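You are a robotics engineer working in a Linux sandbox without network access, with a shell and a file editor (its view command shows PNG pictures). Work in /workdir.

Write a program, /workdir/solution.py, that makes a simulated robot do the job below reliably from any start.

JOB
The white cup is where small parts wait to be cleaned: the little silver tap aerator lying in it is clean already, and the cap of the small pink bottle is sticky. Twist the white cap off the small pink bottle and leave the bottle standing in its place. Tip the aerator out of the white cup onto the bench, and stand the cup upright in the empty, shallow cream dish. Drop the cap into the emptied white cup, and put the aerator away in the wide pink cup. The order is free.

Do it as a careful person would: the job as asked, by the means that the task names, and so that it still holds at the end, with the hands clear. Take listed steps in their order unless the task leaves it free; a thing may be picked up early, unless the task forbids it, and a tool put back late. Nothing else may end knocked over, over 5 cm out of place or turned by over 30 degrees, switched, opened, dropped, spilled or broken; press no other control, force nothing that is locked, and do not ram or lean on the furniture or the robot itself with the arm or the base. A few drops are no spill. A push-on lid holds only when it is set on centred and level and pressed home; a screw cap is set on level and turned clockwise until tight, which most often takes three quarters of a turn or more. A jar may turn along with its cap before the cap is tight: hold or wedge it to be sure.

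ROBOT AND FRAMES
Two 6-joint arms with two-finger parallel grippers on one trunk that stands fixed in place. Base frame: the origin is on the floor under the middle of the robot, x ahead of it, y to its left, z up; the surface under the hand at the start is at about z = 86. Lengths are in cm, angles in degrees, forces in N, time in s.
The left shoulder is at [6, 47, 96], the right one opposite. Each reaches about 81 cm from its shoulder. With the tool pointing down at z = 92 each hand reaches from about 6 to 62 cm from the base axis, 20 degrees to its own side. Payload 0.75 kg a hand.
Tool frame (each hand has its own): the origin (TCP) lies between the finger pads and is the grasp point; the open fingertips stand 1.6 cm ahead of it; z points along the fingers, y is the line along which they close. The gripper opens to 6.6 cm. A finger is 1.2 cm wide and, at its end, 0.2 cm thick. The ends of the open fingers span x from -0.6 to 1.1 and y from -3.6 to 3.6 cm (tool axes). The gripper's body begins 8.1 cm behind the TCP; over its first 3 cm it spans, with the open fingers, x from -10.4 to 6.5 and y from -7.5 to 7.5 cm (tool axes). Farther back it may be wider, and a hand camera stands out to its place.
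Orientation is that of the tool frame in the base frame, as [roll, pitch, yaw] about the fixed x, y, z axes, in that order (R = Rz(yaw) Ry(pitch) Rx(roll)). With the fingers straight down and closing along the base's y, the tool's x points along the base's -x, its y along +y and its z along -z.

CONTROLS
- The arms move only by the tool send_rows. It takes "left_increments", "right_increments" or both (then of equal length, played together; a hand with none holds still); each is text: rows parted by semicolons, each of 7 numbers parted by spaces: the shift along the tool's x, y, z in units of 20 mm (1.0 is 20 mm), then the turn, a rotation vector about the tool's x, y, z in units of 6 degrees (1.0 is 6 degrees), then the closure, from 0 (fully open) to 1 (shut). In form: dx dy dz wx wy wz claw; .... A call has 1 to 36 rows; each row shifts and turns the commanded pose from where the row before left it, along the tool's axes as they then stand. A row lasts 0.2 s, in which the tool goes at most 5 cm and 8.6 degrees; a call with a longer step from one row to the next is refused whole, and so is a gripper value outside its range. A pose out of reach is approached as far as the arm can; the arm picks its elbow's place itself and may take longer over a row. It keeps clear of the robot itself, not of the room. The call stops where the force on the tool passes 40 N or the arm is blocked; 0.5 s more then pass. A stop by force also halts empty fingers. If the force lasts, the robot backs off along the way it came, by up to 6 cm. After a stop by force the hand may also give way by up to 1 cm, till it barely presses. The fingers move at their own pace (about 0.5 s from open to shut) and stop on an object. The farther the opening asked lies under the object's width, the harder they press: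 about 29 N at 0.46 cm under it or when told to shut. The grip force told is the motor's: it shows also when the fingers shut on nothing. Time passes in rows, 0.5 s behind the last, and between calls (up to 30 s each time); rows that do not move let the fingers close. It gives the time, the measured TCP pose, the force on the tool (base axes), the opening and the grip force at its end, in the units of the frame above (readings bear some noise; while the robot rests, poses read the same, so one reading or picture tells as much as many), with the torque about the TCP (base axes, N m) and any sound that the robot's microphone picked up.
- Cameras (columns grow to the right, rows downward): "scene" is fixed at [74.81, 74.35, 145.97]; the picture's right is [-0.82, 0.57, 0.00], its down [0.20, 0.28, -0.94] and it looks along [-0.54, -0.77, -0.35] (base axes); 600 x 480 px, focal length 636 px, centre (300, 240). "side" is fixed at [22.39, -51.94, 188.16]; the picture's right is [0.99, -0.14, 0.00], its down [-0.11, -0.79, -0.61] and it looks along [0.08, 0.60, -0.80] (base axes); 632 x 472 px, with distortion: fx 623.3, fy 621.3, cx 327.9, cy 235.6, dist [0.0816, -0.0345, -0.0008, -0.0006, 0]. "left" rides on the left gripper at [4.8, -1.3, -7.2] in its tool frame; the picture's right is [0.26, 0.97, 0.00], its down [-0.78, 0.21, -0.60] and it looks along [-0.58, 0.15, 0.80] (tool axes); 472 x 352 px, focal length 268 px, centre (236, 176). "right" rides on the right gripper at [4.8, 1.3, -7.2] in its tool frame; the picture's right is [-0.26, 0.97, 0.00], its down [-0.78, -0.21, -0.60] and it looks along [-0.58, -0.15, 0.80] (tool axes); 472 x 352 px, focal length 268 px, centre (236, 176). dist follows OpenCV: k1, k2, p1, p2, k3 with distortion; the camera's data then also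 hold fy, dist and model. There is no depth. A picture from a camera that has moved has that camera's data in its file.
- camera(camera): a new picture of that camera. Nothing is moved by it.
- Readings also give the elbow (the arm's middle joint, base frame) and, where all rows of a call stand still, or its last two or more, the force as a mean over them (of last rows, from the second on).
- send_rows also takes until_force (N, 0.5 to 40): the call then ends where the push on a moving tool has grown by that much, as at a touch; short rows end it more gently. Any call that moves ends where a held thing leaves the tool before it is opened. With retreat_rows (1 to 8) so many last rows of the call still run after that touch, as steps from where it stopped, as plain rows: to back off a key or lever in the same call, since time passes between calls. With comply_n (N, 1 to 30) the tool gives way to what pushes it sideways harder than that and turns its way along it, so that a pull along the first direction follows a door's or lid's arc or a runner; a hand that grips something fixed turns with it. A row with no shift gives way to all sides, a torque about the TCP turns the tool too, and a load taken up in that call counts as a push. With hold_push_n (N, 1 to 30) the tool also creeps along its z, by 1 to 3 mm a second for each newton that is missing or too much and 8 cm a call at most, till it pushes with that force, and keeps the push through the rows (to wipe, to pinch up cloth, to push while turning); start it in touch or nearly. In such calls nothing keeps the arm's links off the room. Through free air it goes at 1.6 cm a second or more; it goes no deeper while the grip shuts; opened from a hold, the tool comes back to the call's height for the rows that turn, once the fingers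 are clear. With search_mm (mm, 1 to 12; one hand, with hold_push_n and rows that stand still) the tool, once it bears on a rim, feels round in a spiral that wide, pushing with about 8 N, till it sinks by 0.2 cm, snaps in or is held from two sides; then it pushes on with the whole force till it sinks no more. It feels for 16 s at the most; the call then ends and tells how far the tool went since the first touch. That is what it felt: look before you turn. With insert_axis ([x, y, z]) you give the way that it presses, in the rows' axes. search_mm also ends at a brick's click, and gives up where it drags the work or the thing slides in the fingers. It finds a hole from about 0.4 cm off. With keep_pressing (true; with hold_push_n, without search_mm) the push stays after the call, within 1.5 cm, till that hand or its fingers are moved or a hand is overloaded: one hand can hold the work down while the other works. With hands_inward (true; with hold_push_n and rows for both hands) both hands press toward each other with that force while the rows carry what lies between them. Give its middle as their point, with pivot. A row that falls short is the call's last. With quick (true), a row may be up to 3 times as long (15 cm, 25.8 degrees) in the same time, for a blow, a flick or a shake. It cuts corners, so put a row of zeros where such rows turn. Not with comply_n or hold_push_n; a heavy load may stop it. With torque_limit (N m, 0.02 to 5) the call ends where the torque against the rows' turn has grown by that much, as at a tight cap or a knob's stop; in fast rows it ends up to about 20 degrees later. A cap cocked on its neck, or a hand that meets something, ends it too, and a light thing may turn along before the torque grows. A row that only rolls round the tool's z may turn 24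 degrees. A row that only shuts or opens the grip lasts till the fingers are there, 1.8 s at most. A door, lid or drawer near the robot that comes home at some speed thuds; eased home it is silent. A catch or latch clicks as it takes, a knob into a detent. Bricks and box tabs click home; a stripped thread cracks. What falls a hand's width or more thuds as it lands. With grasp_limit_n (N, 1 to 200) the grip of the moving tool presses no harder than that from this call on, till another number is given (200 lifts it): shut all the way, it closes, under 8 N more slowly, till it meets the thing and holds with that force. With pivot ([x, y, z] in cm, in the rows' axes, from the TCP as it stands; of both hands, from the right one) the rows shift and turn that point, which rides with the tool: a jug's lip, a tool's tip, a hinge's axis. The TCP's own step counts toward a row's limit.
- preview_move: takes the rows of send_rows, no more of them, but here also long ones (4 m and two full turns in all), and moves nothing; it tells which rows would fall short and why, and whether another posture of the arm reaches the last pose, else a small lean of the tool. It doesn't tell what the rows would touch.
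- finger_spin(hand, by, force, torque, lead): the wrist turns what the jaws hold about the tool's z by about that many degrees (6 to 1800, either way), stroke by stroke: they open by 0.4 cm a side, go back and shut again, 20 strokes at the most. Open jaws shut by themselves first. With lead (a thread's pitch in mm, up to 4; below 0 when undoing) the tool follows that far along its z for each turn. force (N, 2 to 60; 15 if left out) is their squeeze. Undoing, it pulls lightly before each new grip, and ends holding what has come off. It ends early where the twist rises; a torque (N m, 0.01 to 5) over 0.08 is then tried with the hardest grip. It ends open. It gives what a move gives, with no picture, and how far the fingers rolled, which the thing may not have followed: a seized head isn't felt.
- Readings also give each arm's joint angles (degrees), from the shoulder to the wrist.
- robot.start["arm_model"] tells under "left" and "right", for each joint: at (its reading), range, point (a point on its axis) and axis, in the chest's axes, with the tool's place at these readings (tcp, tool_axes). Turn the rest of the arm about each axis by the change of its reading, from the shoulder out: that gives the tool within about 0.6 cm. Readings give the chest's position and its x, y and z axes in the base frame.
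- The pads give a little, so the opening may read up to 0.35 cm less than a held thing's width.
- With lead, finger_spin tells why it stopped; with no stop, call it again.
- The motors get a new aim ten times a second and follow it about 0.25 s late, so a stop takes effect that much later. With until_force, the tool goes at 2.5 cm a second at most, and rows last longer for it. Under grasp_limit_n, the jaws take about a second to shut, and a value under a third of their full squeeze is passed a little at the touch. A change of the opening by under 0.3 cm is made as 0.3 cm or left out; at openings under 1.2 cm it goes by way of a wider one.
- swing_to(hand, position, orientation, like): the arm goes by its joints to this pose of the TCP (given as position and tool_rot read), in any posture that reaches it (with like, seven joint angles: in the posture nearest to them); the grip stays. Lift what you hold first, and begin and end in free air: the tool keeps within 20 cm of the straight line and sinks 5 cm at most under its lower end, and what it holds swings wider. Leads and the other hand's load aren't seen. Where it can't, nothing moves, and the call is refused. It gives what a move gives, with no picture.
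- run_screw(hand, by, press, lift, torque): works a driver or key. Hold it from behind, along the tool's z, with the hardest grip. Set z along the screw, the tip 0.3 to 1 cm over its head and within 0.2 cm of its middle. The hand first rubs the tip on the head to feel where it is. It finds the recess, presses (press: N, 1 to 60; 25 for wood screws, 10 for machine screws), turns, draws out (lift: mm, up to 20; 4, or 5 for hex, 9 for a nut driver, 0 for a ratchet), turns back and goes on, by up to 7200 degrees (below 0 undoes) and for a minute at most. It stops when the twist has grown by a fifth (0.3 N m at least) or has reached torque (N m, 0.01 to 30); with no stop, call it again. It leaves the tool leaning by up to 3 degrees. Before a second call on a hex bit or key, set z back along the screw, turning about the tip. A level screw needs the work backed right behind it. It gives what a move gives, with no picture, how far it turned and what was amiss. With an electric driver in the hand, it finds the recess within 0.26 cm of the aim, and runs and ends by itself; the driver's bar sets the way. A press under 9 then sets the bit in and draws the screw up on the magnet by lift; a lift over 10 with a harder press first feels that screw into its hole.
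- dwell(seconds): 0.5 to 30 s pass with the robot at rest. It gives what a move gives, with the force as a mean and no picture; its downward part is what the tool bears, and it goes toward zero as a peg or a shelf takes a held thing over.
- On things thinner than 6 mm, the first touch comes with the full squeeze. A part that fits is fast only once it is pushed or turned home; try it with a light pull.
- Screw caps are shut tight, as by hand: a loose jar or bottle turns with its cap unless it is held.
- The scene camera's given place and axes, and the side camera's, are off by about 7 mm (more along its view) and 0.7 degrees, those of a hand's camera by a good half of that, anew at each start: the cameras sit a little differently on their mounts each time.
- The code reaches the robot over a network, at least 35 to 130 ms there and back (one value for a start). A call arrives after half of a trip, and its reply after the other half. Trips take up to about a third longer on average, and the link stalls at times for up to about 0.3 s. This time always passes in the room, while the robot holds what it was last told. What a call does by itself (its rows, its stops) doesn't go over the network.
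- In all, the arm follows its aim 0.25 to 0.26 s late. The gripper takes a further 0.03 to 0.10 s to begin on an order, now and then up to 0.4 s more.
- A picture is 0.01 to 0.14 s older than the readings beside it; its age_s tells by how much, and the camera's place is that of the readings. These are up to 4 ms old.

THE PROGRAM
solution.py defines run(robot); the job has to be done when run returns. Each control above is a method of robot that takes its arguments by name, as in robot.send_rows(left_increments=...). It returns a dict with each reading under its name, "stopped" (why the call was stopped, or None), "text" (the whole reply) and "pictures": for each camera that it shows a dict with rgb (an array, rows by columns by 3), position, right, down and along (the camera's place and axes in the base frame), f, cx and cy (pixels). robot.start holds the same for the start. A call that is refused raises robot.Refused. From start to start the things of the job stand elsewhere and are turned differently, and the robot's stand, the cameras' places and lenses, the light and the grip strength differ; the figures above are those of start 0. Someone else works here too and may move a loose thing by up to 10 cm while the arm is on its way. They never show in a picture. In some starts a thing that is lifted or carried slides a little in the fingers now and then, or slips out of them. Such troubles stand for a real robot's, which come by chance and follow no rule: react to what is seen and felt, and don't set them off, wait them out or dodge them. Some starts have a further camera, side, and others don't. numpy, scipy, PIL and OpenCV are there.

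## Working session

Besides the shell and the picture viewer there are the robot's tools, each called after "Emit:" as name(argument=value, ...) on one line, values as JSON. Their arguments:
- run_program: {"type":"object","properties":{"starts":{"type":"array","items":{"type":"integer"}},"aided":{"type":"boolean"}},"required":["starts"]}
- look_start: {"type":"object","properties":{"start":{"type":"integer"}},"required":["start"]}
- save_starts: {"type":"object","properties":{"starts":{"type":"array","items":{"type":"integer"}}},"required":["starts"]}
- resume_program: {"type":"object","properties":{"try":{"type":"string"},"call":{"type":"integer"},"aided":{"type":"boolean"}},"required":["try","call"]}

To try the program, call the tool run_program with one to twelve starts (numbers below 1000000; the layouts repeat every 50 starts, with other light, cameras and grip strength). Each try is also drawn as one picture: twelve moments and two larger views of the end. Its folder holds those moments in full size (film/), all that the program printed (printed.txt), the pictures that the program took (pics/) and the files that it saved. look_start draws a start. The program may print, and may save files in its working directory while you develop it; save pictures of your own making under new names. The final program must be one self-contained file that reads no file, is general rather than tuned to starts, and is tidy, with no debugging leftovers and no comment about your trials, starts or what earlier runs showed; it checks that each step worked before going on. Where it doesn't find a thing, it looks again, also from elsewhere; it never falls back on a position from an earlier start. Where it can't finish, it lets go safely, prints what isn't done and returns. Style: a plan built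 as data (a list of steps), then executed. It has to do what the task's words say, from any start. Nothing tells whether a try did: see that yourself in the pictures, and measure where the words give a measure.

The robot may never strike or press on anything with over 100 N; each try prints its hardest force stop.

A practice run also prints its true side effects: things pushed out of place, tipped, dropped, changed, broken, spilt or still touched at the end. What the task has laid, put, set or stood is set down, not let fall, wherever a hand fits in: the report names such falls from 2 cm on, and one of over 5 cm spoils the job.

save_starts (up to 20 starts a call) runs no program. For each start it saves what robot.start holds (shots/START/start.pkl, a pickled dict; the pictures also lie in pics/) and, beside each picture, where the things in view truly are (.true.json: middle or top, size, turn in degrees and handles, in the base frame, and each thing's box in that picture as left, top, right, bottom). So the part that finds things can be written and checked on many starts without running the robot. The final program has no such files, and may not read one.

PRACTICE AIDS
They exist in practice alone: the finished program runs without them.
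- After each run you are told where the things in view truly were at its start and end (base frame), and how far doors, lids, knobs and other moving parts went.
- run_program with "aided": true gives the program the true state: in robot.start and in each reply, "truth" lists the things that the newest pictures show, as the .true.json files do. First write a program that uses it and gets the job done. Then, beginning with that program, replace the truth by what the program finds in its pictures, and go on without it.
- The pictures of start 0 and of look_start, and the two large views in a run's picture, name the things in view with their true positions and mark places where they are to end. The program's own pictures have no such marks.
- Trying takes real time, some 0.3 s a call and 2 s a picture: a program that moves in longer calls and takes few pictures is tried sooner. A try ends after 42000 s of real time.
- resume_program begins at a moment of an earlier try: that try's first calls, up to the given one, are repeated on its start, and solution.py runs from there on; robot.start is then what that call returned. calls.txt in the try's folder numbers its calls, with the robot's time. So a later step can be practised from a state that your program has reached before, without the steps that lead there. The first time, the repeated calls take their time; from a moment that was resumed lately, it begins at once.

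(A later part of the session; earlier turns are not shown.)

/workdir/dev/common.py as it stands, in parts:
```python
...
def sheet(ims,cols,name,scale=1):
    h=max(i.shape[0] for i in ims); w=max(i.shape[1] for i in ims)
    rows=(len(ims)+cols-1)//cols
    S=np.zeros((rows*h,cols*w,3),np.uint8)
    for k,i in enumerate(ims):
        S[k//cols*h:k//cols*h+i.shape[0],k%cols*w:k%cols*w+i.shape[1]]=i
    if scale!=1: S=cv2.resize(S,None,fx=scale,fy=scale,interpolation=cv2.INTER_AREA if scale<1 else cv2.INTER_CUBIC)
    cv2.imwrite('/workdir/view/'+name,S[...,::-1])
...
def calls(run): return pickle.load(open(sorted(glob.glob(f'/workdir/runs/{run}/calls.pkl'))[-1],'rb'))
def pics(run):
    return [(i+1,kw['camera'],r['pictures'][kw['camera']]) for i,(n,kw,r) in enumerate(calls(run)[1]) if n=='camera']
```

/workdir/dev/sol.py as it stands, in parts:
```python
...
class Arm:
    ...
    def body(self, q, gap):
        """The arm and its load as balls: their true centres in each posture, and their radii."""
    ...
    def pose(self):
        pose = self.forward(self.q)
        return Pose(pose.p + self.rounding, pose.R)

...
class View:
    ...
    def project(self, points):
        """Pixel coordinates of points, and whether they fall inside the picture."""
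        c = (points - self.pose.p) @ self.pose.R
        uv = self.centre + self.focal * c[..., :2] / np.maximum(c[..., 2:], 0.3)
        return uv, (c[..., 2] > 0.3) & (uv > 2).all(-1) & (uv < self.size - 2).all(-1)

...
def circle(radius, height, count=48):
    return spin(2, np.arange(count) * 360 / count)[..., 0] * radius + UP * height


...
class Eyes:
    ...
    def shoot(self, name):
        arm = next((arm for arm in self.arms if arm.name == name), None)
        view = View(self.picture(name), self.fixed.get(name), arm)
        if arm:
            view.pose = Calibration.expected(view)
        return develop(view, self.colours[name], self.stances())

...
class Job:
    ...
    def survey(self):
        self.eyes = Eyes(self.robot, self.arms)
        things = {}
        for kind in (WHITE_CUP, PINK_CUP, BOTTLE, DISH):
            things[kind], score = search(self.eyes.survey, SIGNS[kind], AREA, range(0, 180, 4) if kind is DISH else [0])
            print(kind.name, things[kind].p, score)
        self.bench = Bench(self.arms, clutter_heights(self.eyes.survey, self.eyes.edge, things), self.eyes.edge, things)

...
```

```bash
cd /workdir/dev; for s in 0 3 10; do grep -v '^ *\[ *[01]\., ' ../runs/007_start$s/out.txt | sed 's/\(\.[0-9][0-9]\)[0-9]*/\1/g' | cut -c1-170 | tail -n +5; done; python3 - <<'EOF'
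from common import *
ims=[]
for s in (0,3,10):
    P=[p for p in pics(f'007_start{s}') if p[1]=='left'][-8:-2]
    print([p[0] for p in P])
    ims+=[cv2.resize(p[2]['rgb'][:200,110:360],None,fx=1.25,fy=1.25,interpolation=cv2.INTER_CUBIC) for p in P]
sheet(ims,6,'a.png')
EOF
```

```text
[55] [array([ 0.52,  0.31, -0.39, -2.35,  1.48, -2.12,  0.24, -0.32, -0.02]), array([ 0.98,  0.2 ,  0.36, -3.27, -1.83, -4.89, -0.36,  0.2 ,  0.12])] 22.47 ['scene', 'sid
[55] take the white cup [ 35.54  14.07 133.78 -76.07 -55.76  38.62] heading 100.0 room 2.02
[55]  watch left [47.48 24.13 65.09 45.78 76.52 85.67] [ 31.17  -1.09 107.17] 6.89
[59]  arrived [ 0.02 -0.09 -0.2 ]
[60]  settled [ 0.02  0.11 -0.05] [ 0.15 -0.38 -0.01  0.03  0.21  0.33]
[64] find white cup 3 [ 25.44 -11.12  86.  ] [-0.16  0.08  0.  ] 0.82
[65]  at cup [-0.    0.04  0.05]
[65]  settled [-0.    0.04  0.05]
[67] gap 5.46 14.5
[68] tip [ 31.72 -10.72  91.55] 119.99 [[  28.57   25.3   106.   -103.79  -73.99   55.07]
 [  29.58   25.3   106.   -107.19  -70.15 -108.56]] 1.19
[68]  watch left [ 59.91  16.29  81.87  13.3   54.32 -21.51] [ 29.55  -0.8  101.2 ] 5.08
[72]  tilt 99.79 [-0.21  0.   -0.02] 5.52 None
[74]  tilt 110.91 [-0.24 -0.05  0.02] 5.49 None
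[76]  tilt 119.91 [-0.13  0.01  0.11] 5.49 None
[78]  tilt 128.59 [0.02 0.08 0.2 ] 5.49 None
[84] stand the cup in the dish [ 49.07  30.2  102.01  74.19 -37.3  -43.59] heading 9.99 room 1.90
[84]  watch left [ 38.11  12.46  66.57  26.79  61.33 127.08] [ 43.77   7.27 115.57] 6.89
[86]  arrived [-0.3   0.09  0.09]
[87]  settled [-0.07  0.01 -0.  ] [-0.03 -0.01 -0.51  0.39 -0.01 -0.45]
[91] find dish 3 [ 51. -11.  86.] [-0.  0.  0.] 0.25
[92]  at dish [0.07 0.05 0.1 ]
[98] find white cup 3 [ 51.06 -11.39  86.4 ] [ 0.   -0.44  0.  ] 0.88
[99]  watch right [  59.95   12.51   90.84   -5.95   73.25 -111.6 ] [ 29.28 -10.49  97.19] 7.03
[103] (Pose(p=array([36.12, -1.12, 86.  ]), R=array([[ 1., -0.,  0.],
[103]  watch right [ 59.66  29.78  64.75  -6.24  98.36 145.4 ] [31.06 -8.28 97.18] 5.72
[106] (Pose(p=array([ 33.52, -14.12,  86.  ]), R=array([[ 1., -0.,  0.],
[106] real 429 cpu 19
[55] [array([-0.78,  0.03,  0.13,  2.37,  0.37,  1.23,  0.13,  0.08,  0.11]), array([-0.16,  0.2 ,  0.44,  0.52, -1.11, -0.81, -0.25, -0.2 ,  0.2 ])] 26.24 ['scene', 'sid
[55] take the white cup [  -0.24   11.45  138.8  -110.32  -74.65   30.39] heading 100.0 room 2.02
[55]  watch left [ 71.23  40.5   39.01   5.76  55.64 147.42] [ 26.51 -17.3  106.31] 7.02
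[59]  arrived [-0.32 -0.   -0.05]
[64]  settled [-0.11  0.06 -0.02] [-0.07  0.1  -0.12  0.21 -0.1   0.23]
[68] find white cup 3 [ 28.96 -28.84  86.  ] [-0.04  0.16  0.  ] 0.78
[69]  at cup [ 0.01 -0.09  0.02]
[69]  settled [ 0.01 -0.09  0.02]
[71] gap 5.45 11.8
[72] tip [ 38.05 -28.76  91.55] 100.0 [[   0.51   18.54  118.41 -112.42  -78.97   43.25]
 [   1.66   18.3   118.66 -115.11  -74.62 -120.71]] 1.19
[72]  watch left [ 67.07  47.84  38.93   1.15  47.81 153.8 ] [ 33.57 -17.67  99.31] 6.71
[76]  tilt 100.20 [ 0.02 -0.06 -0.12] 5.45 None
[78]  tilt 111.01 [-0.09 -0.07 -0.08] 5.45 None
[80]  tilt 120.41 [-0.   -0.05  0.02] 5.45 None
[82]  tilt 129.04 [ 0.1  -0.06  0.05] 5.45 None
[88] stand the cup in the dish [ 51.37  34.19  94.62  89.88 -53.23 -55.17] heading -10.0 room 1.90
[88]  watch left [ 40.43  17.99  46.38  19.26  75.35 130.69] [ 43.33   6.98 121.59] 7.02
[90]  arrived [ 0.01 -0.27 -0.26]
[95]  settled [-0.17  0.08 -0.02] [ 0.04 -0.47 -0.01  0.32 -0.15 -0.4 ]
[99] find dish 3 [ 52.4 -15.6  86. ] [-0.  -0.2  0. ] 0.20
[100]  at dish [-0.18 -0.13  0.3 ]
[106] find white cup 3 [ 52.54 -15.8   86.4 ] [ 0.32 -0.08  0.  ] 0.74
[107]  watch right [  33.76   -3.96  109.99   -6.6    66.21 -143.42] [ 36.48 -29.11  98.26] 7.11
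[111] (Pose(p=array([ 38.65, -36.96,  86.  ]), R=array([[ 1., -0.,  0.],
[111]  watch right [ 40.14  14.44  87.74 -11.97  88.11 132.39] [ 38.4  -25.01  97.78] 7.11
[114] (Pose(p=array([ 40.45, -29.36,  86.  ]), R=array([[ 1., -0.,  0.],
[114] real 424 cpu 18
[55] [array([-0.25,  0.02, -0.07,  0.03,  1.48, -1.51,  0.14,  0.15,  0.02]), array([-0.06, -0.02,  0.04,  0.39, -0.29,  2.87, -0.14,  0.06,  0.  ])] 26.08 ['scene', 'sid
[55] take the white cup [ 61.17  24.61 114.4  105.24 -73.99 -45.81] heading -29.99 room 2.02
[55]  watch left [47.45 32.5  71.87 68.25 40.02 78.14] [ 40.25  -7.81 102.28] 5.16
[59]  arrived [-0.07 -0.1  -0.07]
[63]  settled [-0.03 -0.04 -0.03] [ 0.23  0.03 -0.02 -0.35 -0.06  0.32]
[67] find white cup 3 [ 40.16 -23.28  86.  ] [-0.04  0.12  0.  ] 0.83
[68]  at cup [-0.09  0.36 -0.11]
[70]  settled [ 0.01 -0.02 -0.03]
[72] gap 5.49 13.9
[73] tip [ 41.18 -22.9   91.55] 100.0 [[   8.65   23.01  110.44 -107.75  -75.65   45.57]
 [   9.68   23.08  110.49 -110.88  -71.73 -118.25]] 1.20
[73]  watch left [  69.21   26.25   63.43  -17.93   46.91 -132.73] [ 32.67  -9.05 106.38] 5.01
[78]  tilt 99.59 [-0.41 -0.18 -0.18] 5.49 None
[80]  tilt 110.55 [-0.42 -0.14 -0.15] 5.49 None
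[82]  tilt 120.09 [-0.41 -0.14 -0.14] 5.49 None
[84]  tilt 128.55 [-0.27 -0.12  0.03] 5.49 None
[90] stand the cup in the dish [ 17.77  36.4   90.39 -71.78 -31.18  52.1 ] heading 49.99 room 1.14
[90]  watch left [  70.6    44.82   50.35  -62.14   50.66 -122.25] [ 41.73 -11.09 101.99] 5.37
[93]  arrived [-0.3  -0.28 -0.09]
[98]  settled [-0.05  0.18  0.36] [ 0.04 -0.18 -0.18  0.1  -0.01  0.29]
[102] find dish 3 [ 62.2 -18.2  86. ] [0.  0.2 0. ] 0.38
[103]  at dish [0.06 0.16 0.13]
[109] find white cup 3 [ 62.35 -17.86  86.4 ] [0.08 0.16 0.  ] 0.81
[111]  watch right [  38.93    6.73   98.17   -7.17   67.71 -141.81] [ 39.23 -22.85  97.73] 6.92
[115] (Pose(p=array([ 37.18, -26.1 ,  86.  ]), R=array([[ 1., -0.,  0.],
[115]  watch right [ 41.39  27.37  68.7   -9.74  95.95 138.5 ] [ 41.68 -19.75  97.45] 6.92
[118] (Pose(p=array([ 36.38, -26.1 ,  86.  ]), R=array([[ 1., -0.,  0.],
[118] real 486 cpu 18
[73, 75, 77, 79, 81, 83]
[77, 79, 81, 83, 85, 87]
[79, 81, 83, 85, 87, 89]
```

View /workdir/view/a.png

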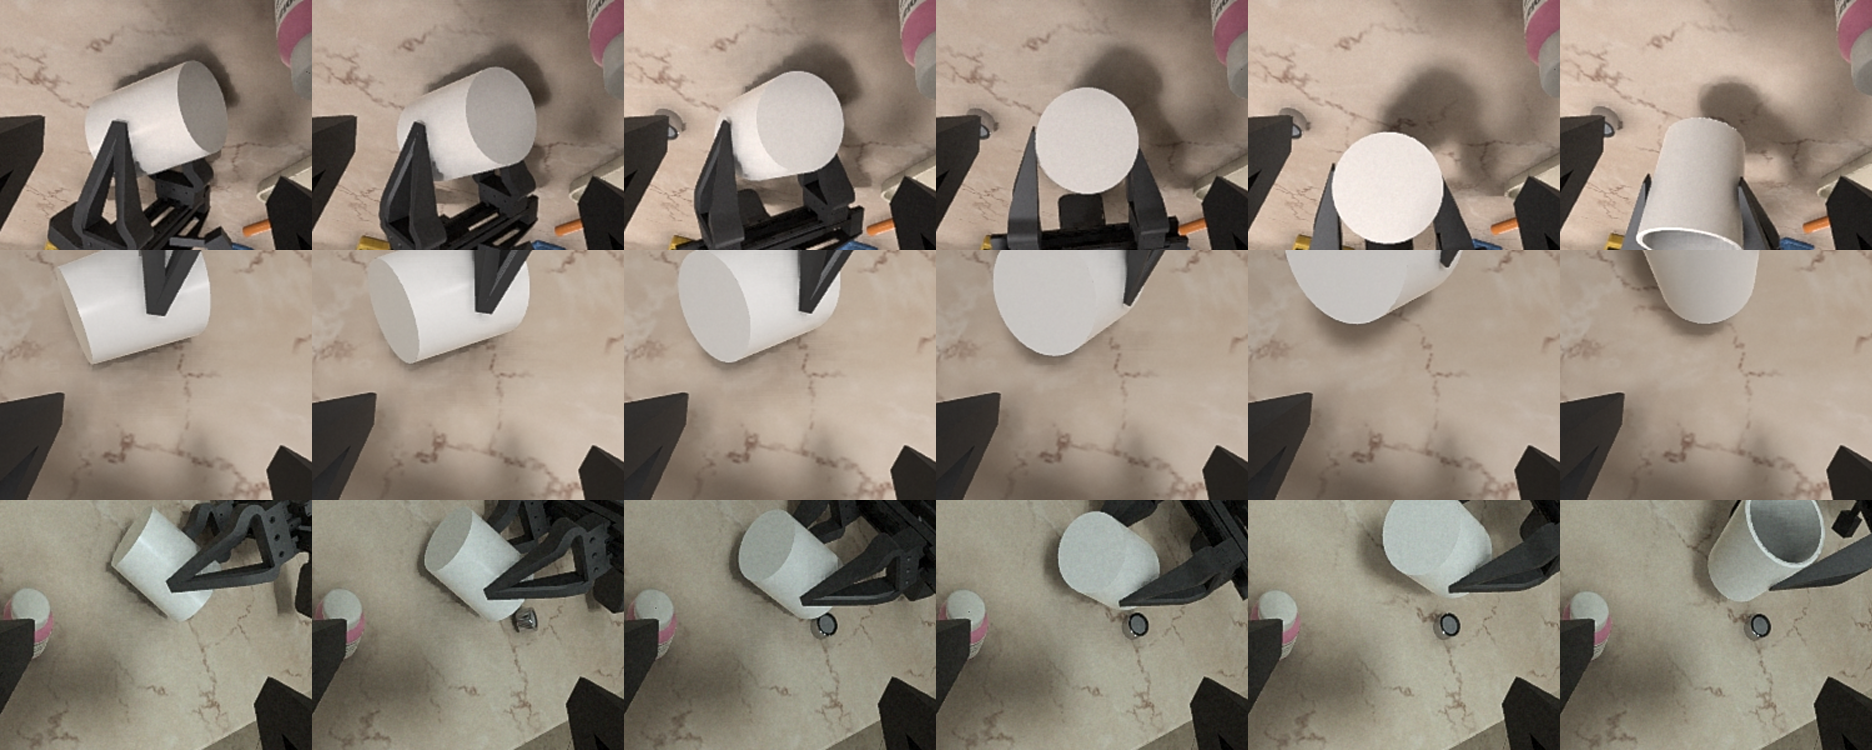

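```bash
cd /workdir/dev; cat > rp.py <<'EOF'
"""replay a logged run offline with the current sources"""
from off import *
class Done(BaseException): pass
class Replay:
    class Refused(Exception): pass
    def __init__(s,run,upto=None):
        s.start,s.cs=calls(run); s.k=0; s.upto=upto or len(s.cs)
    def __getattr__(s,name):
        if name.startswith('_'): raise AttributeError(name)
        def call(**kw):
            if s.k>=s.upto or s.cs[s.k][0]!=name: raise Done(s.k)
            s.k+=1; r=s.cs[s.k-1][2]
            if 'refused' in r: raise s.Refused(r['refused'])
            return r
        return call
def surveyed(run):
    """job after the survey, plus a function giving the developed view of any camera call"""
    rp=Replay(run); job=Job(rp)
    import io,contextlib
    with contextlib.redirect_stdout(io.StringIO()): job.survey()
    def at(n):
        for nm,kw,r in rp.cs[:n]:
            if 'left_position' in r: job.robot.reading=r
    def view(n):
        at(n); rp.k=n-1; return job.eyes.shoot(rp.cs[n-1][1]['camera'])
    job.at=at
    return job,view
EOF
cat > t11.py <<'EOF'
from rp import *
ims=[];im2=[]
for s,ns,last in ((0,(73,79),(103,106)),(10,(79,89),(115,118)),(3,(),(111,114))):
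    job,view=surveyed(f'007_start{s}'); L,R=job.arms
    for n in ns:
        v=view(n); im=cv2.resize(np.clip((v.rgb/255.)**.6*255,0,255).astype(np.uint8),None,fx=2.5,fy=2.5,interpolation=cv2.INTER_CUBIC)
        c,r=R.body(R.q,R.width); uv=v.project(c)[0]; d=(c-v.pose.p)@v.pose.R[:,2]
        for u,rr,dd in zip(uv,r,d):
            if dd>4: cv2.circle(im,tuple(np.int32(u*2.5)),max(1,int(2.5*rr*v.focal/dd)),(0,255,0) if rr<.5 else (255,255,0),1)
        ims.append(im[:700,330:1180] if s==10 else im[180:880,130:980])
    for n in last: im2.append(view(n).rgb)
sheet(ims,2,'a.png'); sheet(im2,3,'b.png')
EOF
python3 t11.py
```

```text
(no output)
```

View /workdir/view/a.png

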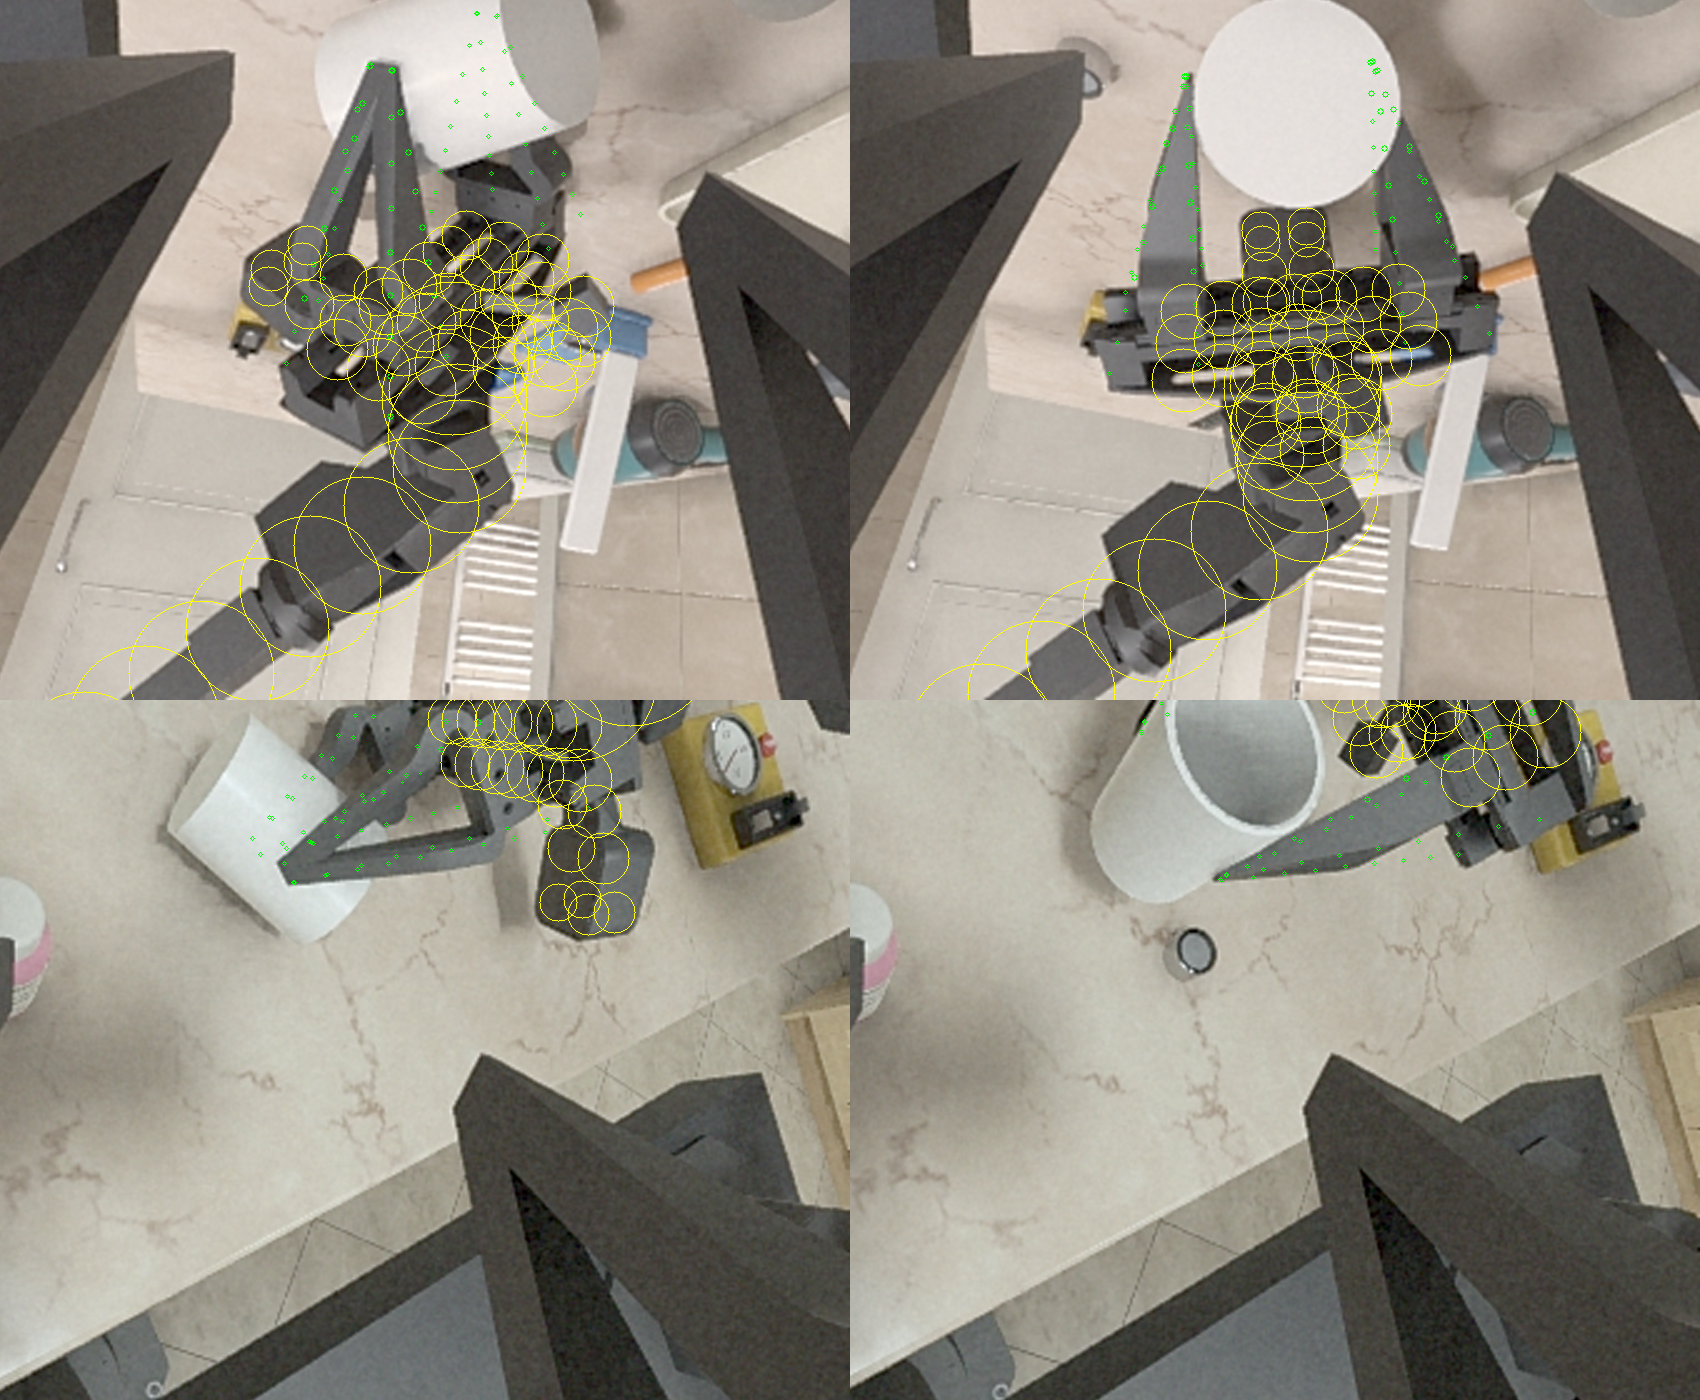

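View /workdir/view/b.png

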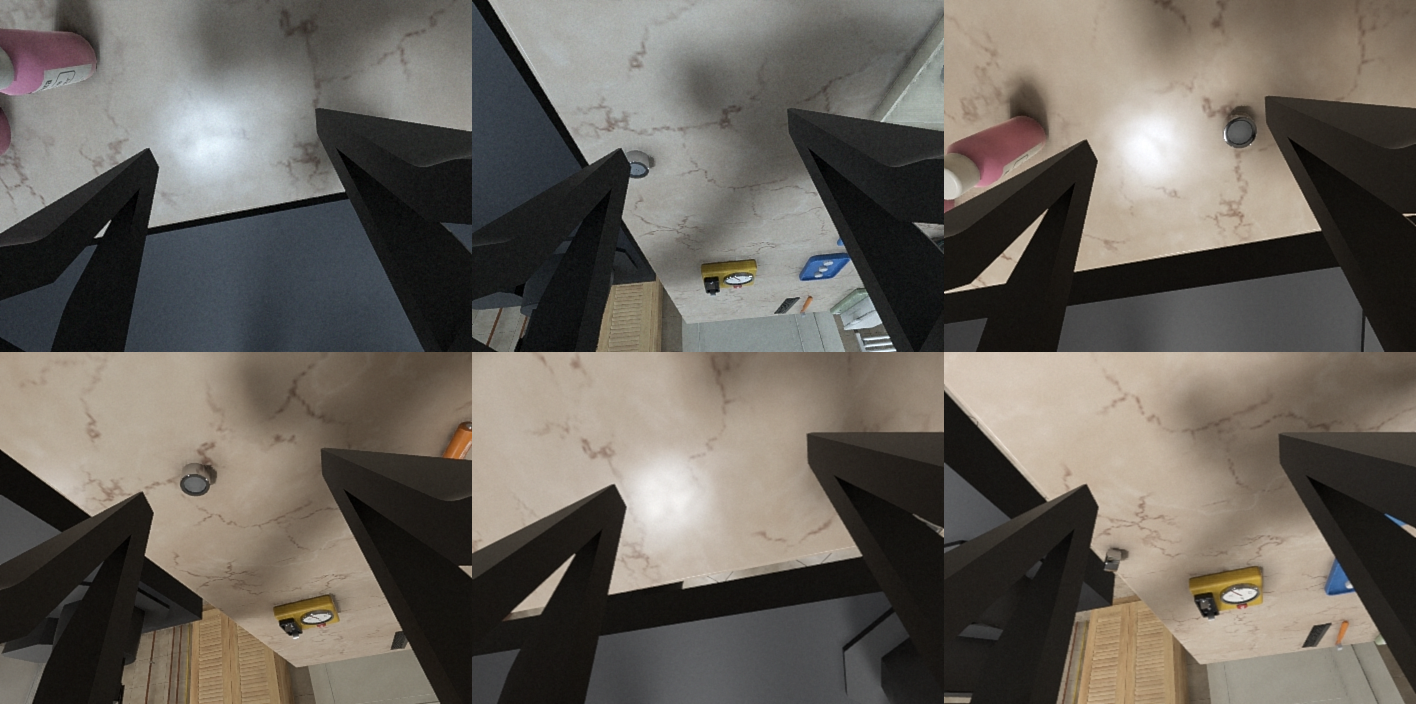

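```bash
cd /workdir; wc -l dev/src/*.py dev/*.py
```

```text
   130 dev/src/a_head.py
   266 dev/src/b_arm.py
    81 dev/src/c_view.py
   149 dev/src/d_calib.py
   178 dev/src/e_things.py
   121 dev/src/f_bench.py
    68 dev/src/g_eyes.py
   183 dev/src/h_job.py
    57 dev/base0.py
    32 dev/common.py
    19 dev/e1.py
    38 dev/e2.py
    29 dev/e3.py
    22 dev/e4.py
    15 dev/e5.py
    15 dev/e6.py
    39 dev/fake.py
    76 dev/finger.py
    16 dev/fric.py
    35 dev/fric2.py
    51 dev/gt.py
    52 dev/gt_ba.py
    23 dev/jerr.py
    29 dev/jfit.py
    39 dev/kin0.py
    96 dev/lib0.py
     9 dev/list.py
    34 dev/off.py
    27 dev/rp.py
  1176 dev/sol.py
    19 dev/t1.py
    11 dev/t10.py
    12 dev/t11.py
    42 dev/t2.py
    13 dev/t3.py
    31 dev/t4.py
    30 dev/t5.py
    41 dev/t6.py
    12 dev/t7.py
    19 dev/t8.py
    12 dev/t9.py
    43 dev/wrap.py
  3390 total
```

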